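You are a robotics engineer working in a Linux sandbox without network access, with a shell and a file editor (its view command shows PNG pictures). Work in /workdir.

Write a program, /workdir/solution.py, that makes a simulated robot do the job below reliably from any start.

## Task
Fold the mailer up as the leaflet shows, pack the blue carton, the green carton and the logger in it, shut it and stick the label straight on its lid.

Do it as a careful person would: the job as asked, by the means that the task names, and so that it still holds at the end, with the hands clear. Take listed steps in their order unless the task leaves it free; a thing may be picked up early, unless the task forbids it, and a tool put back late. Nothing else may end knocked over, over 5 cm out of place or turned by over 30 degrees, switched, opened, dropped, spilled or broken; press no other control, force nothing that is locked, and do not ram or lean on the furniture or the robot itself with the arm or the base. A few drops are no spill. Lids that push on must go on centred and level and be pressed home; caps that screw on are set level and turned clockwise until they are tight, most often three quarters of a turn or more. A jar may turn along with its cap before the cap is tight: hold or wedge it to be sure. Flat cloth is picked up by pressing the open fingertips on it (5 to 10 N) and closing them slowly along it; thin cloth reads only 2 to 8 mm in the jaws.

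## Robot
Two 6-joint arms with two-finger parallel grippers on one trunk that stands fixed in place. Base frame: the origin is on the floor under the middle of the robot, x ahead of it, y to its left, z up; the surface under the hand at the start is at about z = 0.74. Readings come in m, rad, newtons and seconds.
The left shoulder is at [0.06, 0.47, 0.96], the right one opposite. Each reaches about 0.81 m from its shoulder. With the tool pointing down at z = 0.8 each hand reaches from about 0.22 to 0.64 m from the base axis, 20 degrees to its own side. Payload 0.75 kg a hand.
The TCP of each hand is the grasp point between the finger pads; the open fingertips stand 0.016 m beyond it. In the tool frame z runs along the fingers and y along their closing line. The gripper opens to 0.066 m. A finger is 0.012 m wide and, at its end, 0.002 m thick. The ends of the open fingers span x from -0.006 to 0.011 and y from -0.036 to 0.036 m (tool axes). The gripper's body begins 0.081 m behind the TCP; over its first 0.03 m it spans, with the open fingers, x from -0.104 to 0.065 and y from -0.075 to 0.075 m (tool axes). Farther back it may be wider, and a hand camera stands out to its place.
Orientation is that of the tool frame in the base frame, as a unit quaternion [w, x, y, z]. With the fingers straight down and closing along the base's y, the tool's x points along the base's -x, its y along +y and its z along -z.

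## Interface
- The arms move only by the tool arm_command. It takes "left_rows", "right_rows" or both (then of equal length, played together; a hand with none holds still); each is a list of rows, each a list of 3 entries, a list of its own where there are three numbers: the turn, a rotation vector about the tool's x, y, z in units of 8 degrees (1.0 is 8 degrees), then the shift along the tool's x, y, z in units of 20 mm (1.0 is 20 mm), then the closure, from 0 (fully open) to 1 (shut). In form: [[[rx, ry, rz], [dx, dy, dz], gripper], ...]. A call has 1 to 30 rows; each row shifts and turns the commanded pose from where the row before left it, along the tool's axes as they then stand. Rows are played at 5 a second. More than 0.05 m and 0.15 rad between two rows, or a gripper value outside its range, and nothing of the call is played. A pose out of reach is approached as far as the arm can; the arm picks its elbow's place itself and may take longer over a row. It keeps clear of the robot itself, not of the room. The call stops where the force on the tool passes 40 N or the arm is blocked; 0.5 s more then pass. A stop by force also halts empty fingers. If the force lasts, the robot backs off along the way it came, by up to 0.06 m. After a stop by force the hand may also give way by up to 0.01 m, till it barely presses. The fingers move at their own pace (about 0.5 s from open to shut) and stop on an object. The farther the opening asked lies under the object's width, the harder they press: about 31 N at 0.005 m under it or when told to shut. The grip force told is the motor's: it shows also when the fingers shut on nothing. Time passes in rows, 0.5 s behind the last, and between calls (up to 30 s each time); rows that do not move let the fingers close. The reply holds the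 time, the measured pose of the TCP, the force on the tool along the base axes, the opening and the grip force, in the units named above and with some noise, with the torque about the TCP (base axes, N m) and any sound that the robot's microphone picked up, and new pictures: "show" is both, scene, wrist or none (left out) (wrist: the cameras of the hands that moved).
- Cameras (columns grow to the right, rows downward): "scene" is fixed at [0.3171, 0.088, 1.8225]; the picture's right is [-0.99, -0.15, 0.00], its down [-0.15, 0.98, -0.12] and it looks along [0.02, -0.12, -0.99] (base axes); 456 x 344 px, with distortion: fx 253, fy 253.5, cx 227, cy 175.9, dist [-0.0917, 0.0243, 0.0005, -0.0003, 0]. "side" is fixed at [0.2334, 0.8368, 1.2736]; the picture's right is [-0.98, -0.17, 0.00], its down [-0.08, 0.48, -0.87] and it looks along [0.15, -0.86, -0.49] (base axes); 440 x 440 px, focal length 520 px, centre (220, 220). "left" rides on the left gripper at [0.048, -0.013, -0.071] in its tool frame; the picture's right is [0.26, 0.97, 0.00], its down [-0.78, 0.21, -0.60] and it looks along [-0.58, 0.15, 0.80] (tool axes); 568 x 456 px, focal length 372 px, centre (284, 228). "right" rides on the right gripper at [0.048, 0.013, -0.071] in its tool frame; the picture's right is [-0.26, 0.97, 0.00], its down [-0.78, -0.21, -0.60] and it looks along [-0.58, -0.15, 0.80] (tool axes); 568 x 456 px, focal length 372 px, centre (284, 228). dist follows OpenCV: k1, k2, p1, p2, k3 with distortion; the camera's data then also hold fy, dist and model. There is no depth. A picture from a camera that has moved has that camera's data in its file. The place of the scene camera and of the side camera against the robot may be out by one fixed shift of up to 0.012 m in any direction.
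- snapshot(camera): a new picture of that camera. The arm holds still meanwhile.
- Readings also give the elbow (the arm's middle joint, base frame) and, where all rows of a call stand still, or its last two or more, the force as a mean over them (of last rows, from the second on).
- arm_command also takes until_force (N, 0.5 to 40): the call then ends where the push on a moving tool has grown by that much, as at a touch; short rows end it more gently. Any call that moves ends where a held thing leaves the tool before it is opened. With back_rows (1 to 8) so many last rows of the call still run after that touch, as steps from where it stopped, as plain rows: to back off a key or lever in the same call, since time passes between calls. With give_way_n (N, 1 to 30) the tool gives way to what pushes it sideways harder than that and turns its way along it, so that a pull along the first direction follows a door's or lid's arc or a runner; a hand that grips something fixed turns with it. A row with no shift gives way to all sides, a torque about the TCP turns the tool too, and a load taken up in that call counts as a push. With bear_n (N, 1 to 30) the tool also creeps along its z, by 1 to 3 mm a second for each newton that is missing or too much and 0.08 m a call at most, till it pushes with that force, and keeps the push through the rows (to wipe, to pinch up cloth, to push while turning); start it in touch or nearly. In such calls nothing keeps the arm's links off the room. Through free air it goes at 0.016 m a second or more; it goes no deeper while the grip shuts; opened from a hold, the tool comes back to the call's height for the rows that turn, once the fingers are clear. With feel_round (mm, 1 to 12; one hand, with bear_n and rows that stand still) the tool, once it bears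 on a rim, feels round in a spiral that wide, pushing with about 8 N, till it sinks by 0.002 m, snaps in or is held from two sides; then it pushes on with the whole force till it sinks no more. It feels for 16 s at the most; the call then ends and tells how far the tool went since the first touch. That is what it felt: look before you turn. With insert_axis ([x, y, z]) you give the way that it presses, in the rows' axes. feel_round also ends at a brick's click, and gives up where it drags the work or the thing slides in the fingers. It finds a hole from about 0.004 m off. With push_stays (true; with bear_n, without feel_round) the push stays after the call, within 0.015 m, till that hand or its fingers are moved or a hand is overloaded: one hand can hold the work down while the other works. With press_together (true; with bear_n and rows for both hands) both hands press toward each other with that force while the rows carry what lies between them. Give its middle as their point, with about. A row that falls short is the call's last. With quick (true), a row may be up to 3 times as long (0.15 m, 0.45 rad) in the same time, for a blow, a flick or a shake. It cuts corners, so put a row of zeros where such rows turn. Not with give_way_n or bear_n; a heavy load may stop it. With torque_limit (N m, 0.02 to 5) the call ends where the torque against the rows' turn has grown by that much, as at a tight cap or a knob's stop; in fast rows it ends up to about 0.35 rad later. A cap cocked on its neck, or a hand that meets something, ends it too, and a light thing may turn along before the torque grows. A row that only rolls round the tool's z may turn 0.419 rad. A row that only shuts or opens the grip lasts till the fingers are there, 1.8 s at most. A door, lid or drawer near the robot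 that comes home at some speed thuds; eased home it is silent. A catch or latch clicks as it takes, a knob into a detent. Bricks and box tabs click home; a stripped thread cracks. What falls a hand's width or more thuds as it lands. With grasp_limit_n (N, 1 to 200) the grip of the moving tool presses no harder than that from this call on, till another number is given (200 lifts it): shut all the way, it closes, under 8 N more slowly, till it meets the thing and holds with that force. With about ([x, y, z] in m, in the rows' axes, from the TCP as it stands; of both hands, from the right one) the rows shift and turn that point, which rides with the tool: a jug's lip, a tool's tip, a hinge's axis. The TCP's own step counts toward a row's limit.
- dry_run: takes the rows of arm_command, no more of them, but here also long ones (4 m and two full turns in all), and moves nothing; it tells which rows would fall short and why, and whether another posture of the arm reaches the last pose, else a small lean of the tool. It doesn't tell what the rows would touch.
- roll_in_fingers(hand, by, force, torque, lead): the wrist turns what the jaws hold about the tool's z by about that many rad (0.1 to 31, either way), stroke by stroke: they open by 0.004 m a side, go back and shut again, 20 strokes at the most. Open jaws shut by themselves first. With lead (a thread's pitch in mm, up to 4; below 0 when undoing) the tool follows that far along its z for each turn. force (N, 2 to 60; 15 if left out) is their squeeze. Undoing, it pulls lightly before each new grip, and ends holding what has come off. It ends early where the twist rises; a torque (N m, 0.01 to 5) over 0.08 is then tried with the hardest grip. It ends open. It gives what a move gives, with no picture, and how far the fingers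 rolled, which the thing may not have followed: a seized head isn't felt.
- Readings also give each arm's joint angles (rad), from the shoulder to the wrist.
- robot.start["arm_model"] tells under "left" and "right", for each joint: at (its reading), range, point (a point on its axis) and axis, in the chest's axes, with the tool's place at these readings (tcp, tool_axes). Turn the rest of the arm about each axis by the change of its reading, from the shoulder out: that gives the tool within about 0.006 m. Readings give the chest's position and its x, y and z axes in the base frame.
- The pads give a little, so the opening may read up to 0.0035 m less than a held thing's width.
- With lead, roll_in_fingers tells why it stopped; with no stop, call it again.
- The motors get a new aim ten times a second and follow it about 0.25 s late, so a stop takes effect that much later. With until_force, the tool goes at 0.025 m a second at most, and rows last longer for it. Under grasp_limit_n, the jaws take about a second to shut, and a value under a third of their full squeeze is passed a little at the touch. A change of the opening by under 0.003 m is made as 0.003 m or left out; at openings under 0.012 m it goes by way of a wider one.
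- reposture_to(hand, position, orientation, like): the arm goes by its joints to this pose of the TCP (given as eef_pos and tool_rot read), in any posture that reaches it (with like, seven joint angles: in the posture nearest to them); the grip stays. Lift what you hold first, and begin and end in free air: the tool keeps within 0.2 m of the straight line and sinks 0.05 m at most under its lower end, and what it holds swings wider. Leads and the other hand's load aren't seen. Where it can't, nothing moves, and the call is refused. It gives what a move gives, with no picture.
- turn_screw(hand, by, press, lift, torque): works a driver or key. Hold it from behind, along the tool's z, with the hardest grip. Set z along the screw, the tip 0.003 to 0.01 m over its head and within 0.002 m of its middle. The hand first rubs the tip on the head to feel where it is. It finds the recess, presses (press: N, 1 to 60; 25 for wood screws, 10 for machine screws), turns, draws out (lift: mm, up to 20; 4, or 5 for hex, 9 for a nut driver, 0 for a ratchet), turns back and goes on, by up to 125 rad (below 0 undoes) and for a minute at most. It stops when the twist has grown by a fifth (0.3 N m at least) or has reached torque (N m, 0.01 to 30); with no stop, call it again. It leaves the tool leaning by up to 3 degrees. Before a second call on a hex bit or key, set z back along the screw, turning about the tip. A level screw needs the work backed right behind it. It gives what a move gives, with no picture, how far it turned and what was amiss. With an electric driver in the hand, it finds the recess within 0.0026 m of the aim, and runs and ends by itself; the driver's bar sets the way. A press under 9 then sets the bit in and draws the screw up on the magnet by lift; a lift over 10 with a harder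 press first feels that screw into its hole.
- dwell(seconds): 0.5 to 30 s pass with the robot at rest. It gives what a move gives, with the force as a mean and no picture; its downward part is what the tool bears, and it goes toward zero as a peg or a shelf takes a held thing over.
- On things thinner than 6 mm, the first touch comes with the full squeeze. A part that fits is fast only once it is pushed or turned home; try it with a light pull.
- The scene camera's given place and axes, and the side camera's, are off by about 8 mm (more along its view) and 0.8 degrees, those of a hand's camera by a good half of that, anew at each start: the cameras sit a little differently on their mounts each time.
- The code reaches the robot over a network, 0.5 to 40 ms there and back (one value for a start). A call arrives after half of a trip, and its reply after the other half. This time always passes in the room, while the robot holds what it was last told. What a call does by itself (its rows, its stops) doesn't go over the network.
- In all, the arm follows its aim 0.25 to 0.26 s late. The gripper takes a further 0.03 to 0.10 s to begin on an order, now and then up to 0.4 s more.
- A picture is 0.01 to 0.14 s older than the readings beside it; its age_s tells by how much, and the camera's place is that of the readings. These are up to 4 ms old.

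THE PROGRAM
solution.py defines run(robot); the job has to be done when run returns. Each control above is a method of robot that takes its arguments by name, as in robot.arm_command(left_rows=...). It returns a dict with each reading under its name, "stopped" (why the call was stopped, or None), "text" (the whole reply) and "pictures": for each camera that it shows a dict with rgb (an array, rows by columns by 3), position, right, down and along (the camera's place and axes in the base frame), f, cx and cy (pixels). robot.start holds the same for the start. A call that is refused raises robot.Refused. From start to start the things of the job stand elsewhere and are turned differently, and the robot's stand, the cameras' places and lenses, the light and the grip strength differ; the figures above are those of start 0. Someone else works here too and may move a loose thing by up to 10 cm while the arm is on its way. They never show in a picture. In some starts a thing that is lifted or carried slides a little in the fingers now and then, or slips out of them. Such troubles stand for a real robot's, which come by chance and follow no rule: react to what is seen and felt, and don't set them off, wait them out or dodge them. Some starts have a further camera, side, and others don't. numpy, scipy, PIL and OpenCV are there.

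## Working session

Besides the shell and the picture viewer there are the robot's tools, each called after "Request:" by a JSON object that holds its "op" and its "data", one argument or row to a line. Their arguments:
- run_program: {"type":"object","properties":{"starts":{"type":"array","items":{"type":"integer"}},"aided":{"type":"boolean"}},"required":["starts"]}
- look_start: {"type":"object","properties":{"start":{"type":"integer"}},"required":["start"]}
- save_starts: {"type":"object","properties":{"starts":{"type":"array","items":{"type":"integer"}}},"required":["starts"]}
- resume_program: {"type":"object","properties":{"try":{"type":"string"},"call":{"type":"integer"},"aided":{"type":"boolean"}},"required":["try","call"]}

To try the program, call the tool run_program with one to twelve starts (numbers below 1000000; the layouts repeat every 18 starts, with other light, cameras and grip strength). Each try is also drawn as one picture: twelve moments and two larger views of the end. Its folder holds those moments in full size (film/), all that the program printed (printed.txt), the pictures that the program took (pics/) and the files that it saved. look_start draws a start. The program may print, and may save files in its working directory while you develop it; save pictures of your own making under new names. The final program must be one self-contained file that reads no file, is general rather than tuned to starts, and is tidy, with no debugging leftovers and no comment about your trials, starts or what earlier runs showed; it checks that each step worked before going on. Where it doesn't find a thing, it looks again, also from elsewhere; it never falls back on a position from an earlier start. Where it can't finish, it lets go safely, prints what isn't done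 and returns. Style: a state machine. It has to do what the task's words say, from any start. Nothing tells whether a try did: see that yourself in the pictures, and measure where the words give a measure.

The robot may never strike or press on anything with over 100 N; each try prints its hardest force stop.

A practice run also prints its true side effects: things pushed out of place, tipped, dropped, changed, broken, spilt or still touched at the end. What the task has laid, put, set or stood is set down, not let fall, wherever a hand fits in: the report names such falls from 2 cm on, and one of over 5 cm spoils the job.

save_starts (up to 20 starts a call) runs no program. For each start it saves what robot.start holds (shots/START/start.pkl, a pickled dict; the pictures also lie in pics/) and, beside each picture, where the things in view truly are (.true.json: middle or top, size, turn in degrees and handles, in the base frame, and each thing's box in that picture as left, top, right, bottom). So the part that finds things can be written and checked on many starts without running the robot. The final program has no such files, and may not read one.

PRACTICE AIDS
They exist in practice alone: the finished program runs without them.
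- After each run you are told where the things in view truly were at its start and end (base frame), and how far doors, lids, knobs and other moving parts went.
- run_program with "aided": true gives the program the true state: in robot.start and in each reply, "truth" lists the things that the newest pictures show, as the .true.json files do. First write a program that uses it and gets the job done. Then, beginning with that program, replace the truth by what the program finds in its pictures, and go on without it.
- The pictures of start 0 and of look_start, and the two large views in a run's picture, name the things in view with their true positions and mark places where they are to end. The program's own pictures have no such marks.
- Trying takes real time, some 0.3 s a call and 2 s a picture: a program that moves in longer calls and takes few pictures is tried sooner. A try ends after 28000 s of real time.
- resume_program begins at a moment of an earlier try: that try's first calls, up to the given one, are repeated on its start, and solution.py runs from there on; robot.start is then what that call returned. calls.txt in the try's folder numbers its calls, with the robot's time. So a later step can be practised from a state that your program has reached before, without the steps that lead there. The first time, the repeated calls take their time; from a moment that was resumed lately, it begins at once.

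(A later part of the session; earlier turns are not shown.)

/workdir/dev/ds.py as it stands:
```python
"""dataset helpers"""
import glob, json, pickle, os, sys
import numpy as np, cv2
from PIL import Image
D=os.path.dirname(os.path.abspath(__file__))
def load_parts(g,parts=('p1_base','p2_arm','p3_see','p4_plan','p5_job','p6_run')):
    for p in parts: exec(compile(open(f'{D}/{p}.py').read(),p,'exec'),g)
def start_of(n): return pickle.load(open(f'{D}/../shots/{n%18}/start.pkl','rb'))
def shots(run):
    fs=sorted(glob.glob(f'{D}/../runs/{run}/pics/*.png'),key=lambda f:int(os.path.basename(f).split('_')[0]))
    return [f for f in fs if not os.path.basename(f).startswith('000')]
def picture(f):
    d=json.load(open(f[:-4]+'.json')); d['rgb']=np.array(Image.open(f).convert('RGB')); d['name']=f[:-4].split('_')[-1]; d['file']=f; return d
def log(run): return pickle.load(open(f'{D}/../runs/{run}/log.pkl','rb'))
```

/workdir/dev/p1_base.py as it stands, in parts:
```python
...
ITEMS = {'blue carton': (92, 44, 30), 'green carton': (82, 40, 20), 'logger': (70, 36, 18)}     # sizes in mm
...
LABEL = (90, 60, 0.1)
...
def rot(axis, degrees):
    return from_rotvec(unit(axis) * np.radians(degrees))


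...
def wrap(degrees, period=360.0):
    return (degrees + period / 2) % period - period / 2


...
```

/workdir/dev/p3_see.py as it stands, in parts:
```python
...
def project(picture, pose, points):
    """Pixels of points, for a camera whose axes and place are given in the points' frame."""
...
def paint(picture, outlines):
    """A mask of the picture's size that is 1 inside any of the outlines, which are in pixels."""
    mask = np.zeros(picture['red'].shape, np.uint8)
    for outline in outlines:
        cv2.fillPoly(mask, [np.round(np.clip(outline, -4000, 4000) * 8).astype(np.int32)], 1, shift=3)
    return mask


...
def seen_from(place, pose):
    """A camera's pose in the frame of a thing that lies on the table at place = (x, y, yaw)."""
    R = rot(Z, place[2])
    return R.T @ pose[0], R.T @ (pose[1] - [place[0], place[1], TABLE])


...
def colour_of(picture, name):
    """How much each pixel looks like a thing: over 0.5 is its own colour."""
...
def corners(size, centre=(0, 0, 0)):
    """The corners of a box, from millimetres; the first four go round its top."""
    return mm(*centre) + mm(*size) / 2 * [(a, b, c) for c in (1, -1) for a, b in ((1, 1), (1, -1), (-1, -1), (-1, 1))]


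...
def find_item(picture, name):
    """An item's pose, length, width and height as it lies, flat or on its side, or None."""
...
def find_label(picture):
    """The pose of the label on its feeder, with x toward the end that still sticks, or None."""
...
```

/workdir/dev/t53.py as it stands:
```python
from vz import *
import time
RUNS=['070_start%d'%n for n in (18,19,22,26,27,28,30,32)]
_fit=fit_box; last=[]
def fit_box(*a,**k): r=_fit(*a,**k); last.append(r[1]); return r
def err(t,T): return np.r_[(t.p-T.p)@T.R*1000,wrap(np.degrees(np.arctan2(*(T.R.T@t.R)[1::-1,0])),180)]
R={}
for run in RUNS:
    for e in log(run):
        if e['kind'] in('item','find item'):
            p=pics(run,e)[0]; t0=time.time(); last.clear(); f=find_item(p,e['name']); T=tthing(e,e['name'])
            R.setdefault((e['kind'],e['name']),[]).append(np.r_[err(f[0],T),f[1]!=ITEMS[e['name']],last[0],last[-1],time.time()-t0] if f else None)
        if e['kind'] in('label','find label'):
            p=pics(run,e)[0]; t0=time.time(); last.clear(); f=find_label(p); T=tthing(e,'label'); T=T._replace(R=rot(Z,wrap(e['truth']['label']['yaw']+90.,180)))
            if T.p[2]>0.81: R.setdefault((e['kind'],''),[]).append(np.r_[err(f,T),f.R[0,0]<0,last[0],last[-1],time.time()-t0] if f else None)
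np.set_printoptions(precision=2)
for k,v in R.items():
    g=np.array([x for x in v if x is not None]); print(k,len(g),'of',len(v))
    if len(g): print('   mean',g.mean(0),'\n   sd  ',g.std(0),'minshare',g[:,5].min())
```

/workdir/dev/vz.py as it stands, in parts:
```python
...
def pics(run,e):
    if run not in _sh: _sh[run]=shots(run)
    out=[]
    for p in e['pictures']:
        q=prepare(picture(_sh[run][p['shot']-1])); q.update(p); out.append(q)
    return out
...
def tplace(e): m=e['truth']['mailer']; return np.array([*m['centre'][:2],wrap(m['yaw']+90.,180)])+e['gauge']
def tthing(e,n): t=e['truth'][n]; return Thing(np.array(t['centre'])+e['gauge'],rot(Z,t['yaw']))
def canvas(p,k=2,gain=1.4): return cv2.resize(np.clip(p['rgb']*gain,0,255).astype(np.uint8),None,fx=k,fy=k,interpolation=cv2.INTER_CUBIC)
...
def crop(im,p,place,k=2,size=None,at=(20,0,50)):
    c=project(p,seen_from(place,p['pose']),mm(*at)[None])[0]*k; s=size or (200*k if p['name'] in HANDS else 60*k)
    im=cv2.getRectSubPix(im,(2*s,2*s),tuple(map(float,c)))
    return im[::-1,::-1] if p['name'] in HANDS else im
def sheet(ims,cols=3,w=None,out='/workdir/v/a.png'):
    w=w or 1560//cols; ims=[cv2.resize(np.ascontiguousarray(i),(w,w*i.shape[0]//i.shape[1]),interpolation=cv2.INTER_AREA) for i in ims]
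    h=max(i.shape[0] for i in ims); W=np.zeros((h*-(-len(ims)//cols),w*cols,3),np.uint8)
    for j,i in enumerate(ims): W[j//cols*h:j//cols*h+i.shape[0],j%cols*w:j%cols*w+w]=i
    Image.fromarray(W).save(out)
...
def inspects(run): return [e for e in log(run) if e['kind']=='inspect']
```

```bash
cd /workdir/dev; sed -i 's/^def err/import vz; vz.fit_box=fit_box\ndef err/' t53.py; python3 t53.py
```

```text
('find label', '') 5 of 8
   mean [ 0.02 -2.13  0.07 -0.47  0.2   0.85  0.85  0.05] 
   sd   [1.33 1.27 0.02 3.22 0.4  0.06 0.06 0.  ] minshare 0.78
('find item', 'blue carton') 0 of 8
('item', 'blue carton') 8 of 8
   mean [ 0.18  0.09 -0.94 -0.01  0.    0.96  0.28  0.12] 
   sd   [1.41 1.13 0.52 0.24 0.   0.03 0.13 0.  ] minshare 0.9090909090909091
('find item', 'green carton') 0 of 8
('item', 'green carton') 8 of 8
   mean [ 0.4  -0.14 -1.63 -0.01  0.    0.98  0.43  0.12] 
   sd   [1.13 0.56 0.25 0.21 0.   0.04 0.05 0.  ] minshare 0.9
('find item', 'logger') 8 of 8
   mean [4.88 3.61 0.27 2.44 0.25 0.67 0.56 0.11] 
   sd   [ 8.35  6.05  3.91 40.21  0.43  0.2   0.04  0.  ] minshare 0.32051282051282054
('item', 'logger') 8 of 8
   mean [ 0.57  0.08 -1.8  -0.    0.    0.99  0.35  0.11] 
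   sd   [1.07 0.77 0.56 0.25 0.   0.01 0.13 0.  ] minshare 0.9705882352941176
('label', '') 16 of 16
   mean [-1.26 -0.05  1.45 -0.09  0.    0.91  0.91  0.05] 
   sd   [1.14 0.91 0.29 0.35 0.   0.08 0.08 0.  ] minshare 0.73
```

```bash
cd /workdir/dev; cat > t54.py <<'EOF'
from vz import *
import vz
def err(t,T): return np.r_[(t.p-T.p)@T.R*1000,wrap(np.degrees(np.arctan2(*(T.R.T@t.R)[1::-1,0])),360)]
R={}; bad=[]
for run in sys.argv[1:]:
    L=log(run); first=L[1]
    for e in L[1:]:
        if e['kind'] not in ('inspect','confirm') or (e['state'] or '').startswith(('pack','fold the left wing','fold the right wing','bend','shut','stick','smooth')) or e['n']%2: continue
        for p in pics(run,e):
            if p['name']=='scene': continue
            for name in (*ITEMS,'label'):
                if name not in e['truth']: continue
                T=tthing(e,name)
                if name=='label': T=T._replace(R=rot(Z,wrap(e['truth']['label']['yaw']+90.,180)))
                px=project(p,p['pose'],corners(ITEMS.get(name,LABEL))@T.R.T+T.p); inview=(px>0).all() and (px<[568,456]).all()
                f=find_label(p) if name=='label' else find_item(p,name)
                if f is not None and name!='label': side=f[1]!=ITEMS[name]; f=f[0]
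                else: side=False
                d=None if f is None else err(f,T)
                if d is not None and name!='label': d[3]=wrap(d[3],180)
                k='none' if f is None else 'good' if np.abs(d[:2]).max()<8 and abs(d[3])<8 and not side else 'near' if np.abs(d[:2]).max()<30 and abs(d[3])<50 else 'FALSE'
                R.setdefault((name,inview),{}).setdefault(k,0); R[name,inview][k]+=1
                if k=='FALSE': bad.append((run,e['n'],p['name'],name,f.p.round(2),d.round()))
for k in sorted(R): print(k,R[k])
for b in bad[:14]: print(*b)
EOF
(python3 t54.py 070_start18 070_start19 070_start22 > /tmp/o1 2>&1 &  python3 t54.py 070_start26 070_start27 070_start30 > /tmp/o2 2>&1; wait); cat /tmp/o1 /tmp/o2 | cut -c1-150
```

```text
('blue carton', np.False_) {'none': 120}
('blue carton', np.True_) {'none': 41}
('green carton', np.False_) {'none': 107}
('green carton', np.True_) {'none': 53, 'good': 1}
('label', np.False_) {'none': 110, 'FALSE': 4}
('label', np.True_) {'good': 3, 'FALSE': 8, 'none': 36}
('logger', np.False_) {'FALSE': 33, 'none': 74}
('logger', np.True_) {'good': 17, 'none': 33, 'FALSE': 1, 'near': 3}
070_start18 30 left logger [ 0.6 -0.7  0.8] [-995. -259.   -3.  -37.]
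070_start18 46 left logger [ 0.6 -0.7  0.8] [-994. -240.   -3.  -18.]
070_start18 92 left logger [ 0.6 -0.7  0.8] [-975. -262.   -4.  -90.]
070_start18 110 left label [ 0.4 -0.3  0.8] [ 2.  8. -0. 77.]
070_start18 142 left logger [ 0.6 -0.6  0.8] [-857. -238.   -3.   25.]
070_start18 166 left logger [ 0.7 -0.7  0.8] [-982. -302.   -4.   88.]
070_start18 166 left label [ 0.4 -0.3  0.8] [16.  9. -0. 90.]
070_start18 216 right label [ 0.6 -0.1  0.8] [262. 102.  -0.  66.]
070_start18 230 left label [ 0.4 -0.3  0.8] [  3.   6.   0. 178.]
070_start18 268 left logger [ 0.7 -0.6  0.8] [-949. -310.   -3.   89.]
070_start18 298 left logger [ 0.7 -0.7  0.8] [-956. -312.   -3.   86.]
070_start18 298 left label [0.8 0.  0.8] [449. 188.   0. 131.]
070_start18 352 left logger [ 0.7 -0.7  0.8] [-981. -326.   -4.   89.]
070_start18 390 left label [ 0.4 -0.3  0.8] [16.  7.  0. 90.]
('blue carton', np.False_) {'none': 92}
('blue carton', np.True_) {'none': 50, 'FALSE': 1}
('green carton', np.False_) {'none': 93}
('green carton', np.True_) {'none': 49, 'good': 1}
('label', np.False_) {'none': 104, 'FALSE': 5}
('label', np.True_) {'none': 18, 'FALSE': 8, 'good': 8}
('logger', np.False_) {'none': 90, 'FALSE': 10}
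('logger', np.True_) {'near': 4, 'none': 21, 'good': 13, 'FALSE': 5}
070_start26 66 left logger [ 0.6 -0.7  0.8] [1045.  -75.   -3.   66.]
070_start26 154 left logger [ 0.6 -0.6  0.8] [1020.  -72.   -5.   64.]
070_start26 316 left logger [ 0.6 -0.7  0.8] [1062.  -39.   -5.   64.]
070_start26 346 left logger [ 0.6 -0.7  0.8] [1078.  -23.   -3.   62.]
070_start27 76 left label [ 0.4 -0.2  0.8] [  1.  -1.   0. 178.]
070_start27 76 right label [0.3 0.5 0.8] [-357.  631.    0. -156.]
070_start27 110 right blue carton [0.5 0.3 0.8] [143. -17.   3. -10.]
070_start27 110 right logger [0.4 0.4 0.8] [34.  4. -3.  5.]
070_start27 124 right logger [0.4 0.4 0.8] [35.  4. -2.  4.]
070_start27 148 left label [ 0.4 -0.2  0.8] [ -4.  -2.   0. 179.]
070_start27 148 right label [0.3 0.5 0.8] [-378.  651.    0. -156.]
070_start27 150 right logger [0.4 0.4 0.8] [34. -1. -3. -6.]
070_start27 294 right label [ 0.4 -0.2  0.8] [ -1.   1.   1. 180.]
070_start27 308 left label [ 0.4 -0.2  0.8] [ -4.   0.   1. 178.]
```

```bash
cd /workdir/dev; cat > t55.py <<'EOF'
from vz import *
def counts(P,place,name):
    out=[]
    for picture in P:
        pose=seen_from(place,picture['pose']); own=colour_of(picture,name)>0.5
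        opening=paint(picture,[project(picture,pose,corners((105,176,0),(0,0,57))[:4])])
        out.append(int((own*opening).sum()))
    return out
ims=[]
for run in ['070_start%d'%n for n in (18,19,22,26,27,28,30,32)]:
    E=[e for e in inspects(run) if (e['state'] or '').startswith(('lock the right','pack'))]
    E=[e for i,e in enumerate(E) if i+1==len(E) or E[i+1]['state']!=e['state']]
    print(run[-2:],*['|'+' '.join('%d/%d'%tuple(counts(P,tplace(e),n)) for n in ITEMS) for e in E for P in [pics(run,e)[:2]]])
    if len(ims)<6:
        e=E[-1]; ims+=[crop(canvas(p,2,1),p,tplace(e),size=220) for p in pics(run,e)[:2]]
sheet(ims,3)
EOF
python3 t55.py
```

```text
18 |0/0 0/0 0/0 |2039/889 0/0 0/0 |1468/765 615/694 0/0 |1390/364 1644/995 1167/1482
19 |0/0 0/0 0/0 |1914/731 0/0 0/0 |1624/653 631/544 0/0 |1553/679 542/286 1131/1237
22 |0/0 0/0 0/0 |1775/931 0/0 0/0 |1426/822 393/391 0/0 |1400/864 380/328 1236/1247
26 |0/0 0/0 0/0 |1770/979 0/0 0/0 |1515/832 297/1389 0/0 |1416/891 246/492 1129/1170
27 |0/0 0/0 0/0 |1222/543 0/0 0/0 |1330/386 660/510 0/0 |1294/443 521/413 1111/1135
28 |0/0 0/0 0/0 |1563/769 0/0 0/0 |1355/588 997/605 0/0 |1312/630 816/627 848/1533
30 |0/0 0/0 0/0 |2408/762 0/0 0/0 |1746/601 907/424 0/0 |1599/670 788/245 1085/1174
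32 |0/0 0/0 0/0 |1018/2140 0/0 0/0 |1267/1990 538/1351 0/0 |1108/1949 402/429 1278/1135
```

View /workdir/v/a.png

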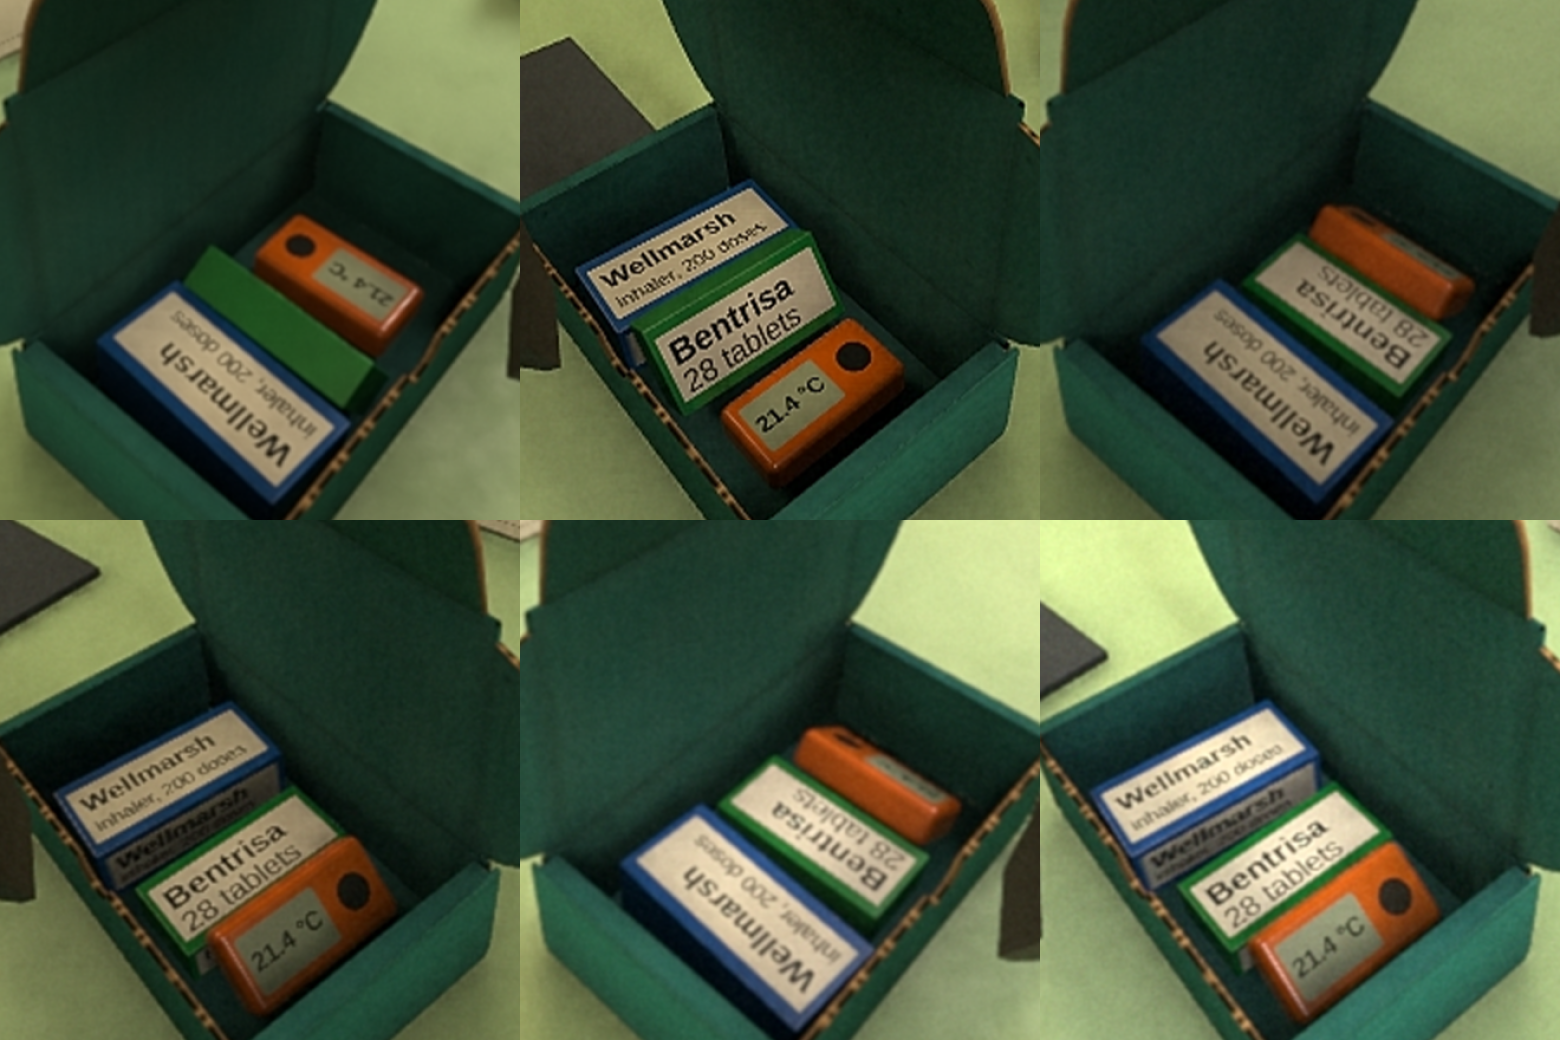

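```bash
cd /workdir; for r in runs/070_start* runs/071_start*; do echo $(basename $r) $(grep -E "^[0-9]+ (roll|lock|pack the blue)|heard" $r/out.txt | sed -E 's/^[0-9]+ (roll|lock|pack) the (l|r|b).*/|\1\2/; s/.*heard: //' | tr '\n' ' '); done; grep -h ">" runs/070_start*/out.txt | sed -E 's/^ *> [0-9]+ //; s/[0-9.]+/N/g' | sort | uniq -c | sort -rn | head -12 | cut -c1-190
```

```text
070_start18 |rolll |lockl click, click |rollr click, click |lockr |packb
070_start19 |rolll |lockl click, click |rollr click, click |lockr |packb
070_start20 |rolll
070_start22 |rolll |lockl click, click |rollr |lockr click, click |packb
070_start23
070_start24 |rolll
070_start26 |rolll |lockl click, click |rollr |lockr click, click |packb
070_start27 |rolll |lockl click, click |rollr |lockr click, click |packb
070_start28 |rolll |lockl click, click |rollr |lockr click, click |packb
070_start30 |rolll |lockl click, click |rollr |lockr click, click |packb
070_start32 |rolll |lockl click, click |rollr |lockr click, click |packb
070_start33 |rolll
071_start20 |rolll |lockl
071_start21 |rolll |lockl
071_start24 |rolll
071_start25 |rolll |lockl
071_start29 |rolll click, click |lockl
071_start33 |rolll click, click |lockl
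     16 heard: click, click
      5 stopped in row N (right hand): the force on the tool passed its limit at N N (the readings are from after the stop); the commanded pose is now the measured one
      4 stopped in row N (left hand): the force on the tool passed its limit at N N (the readings are from after the stop); the commanded pose is now the measured one
      3 <run_path>NTrouble: roll the left inner wall in
      1 <run_path>NTrouble: stick the label on
      1 <run_path>NTrouble: raise the right side wall
```

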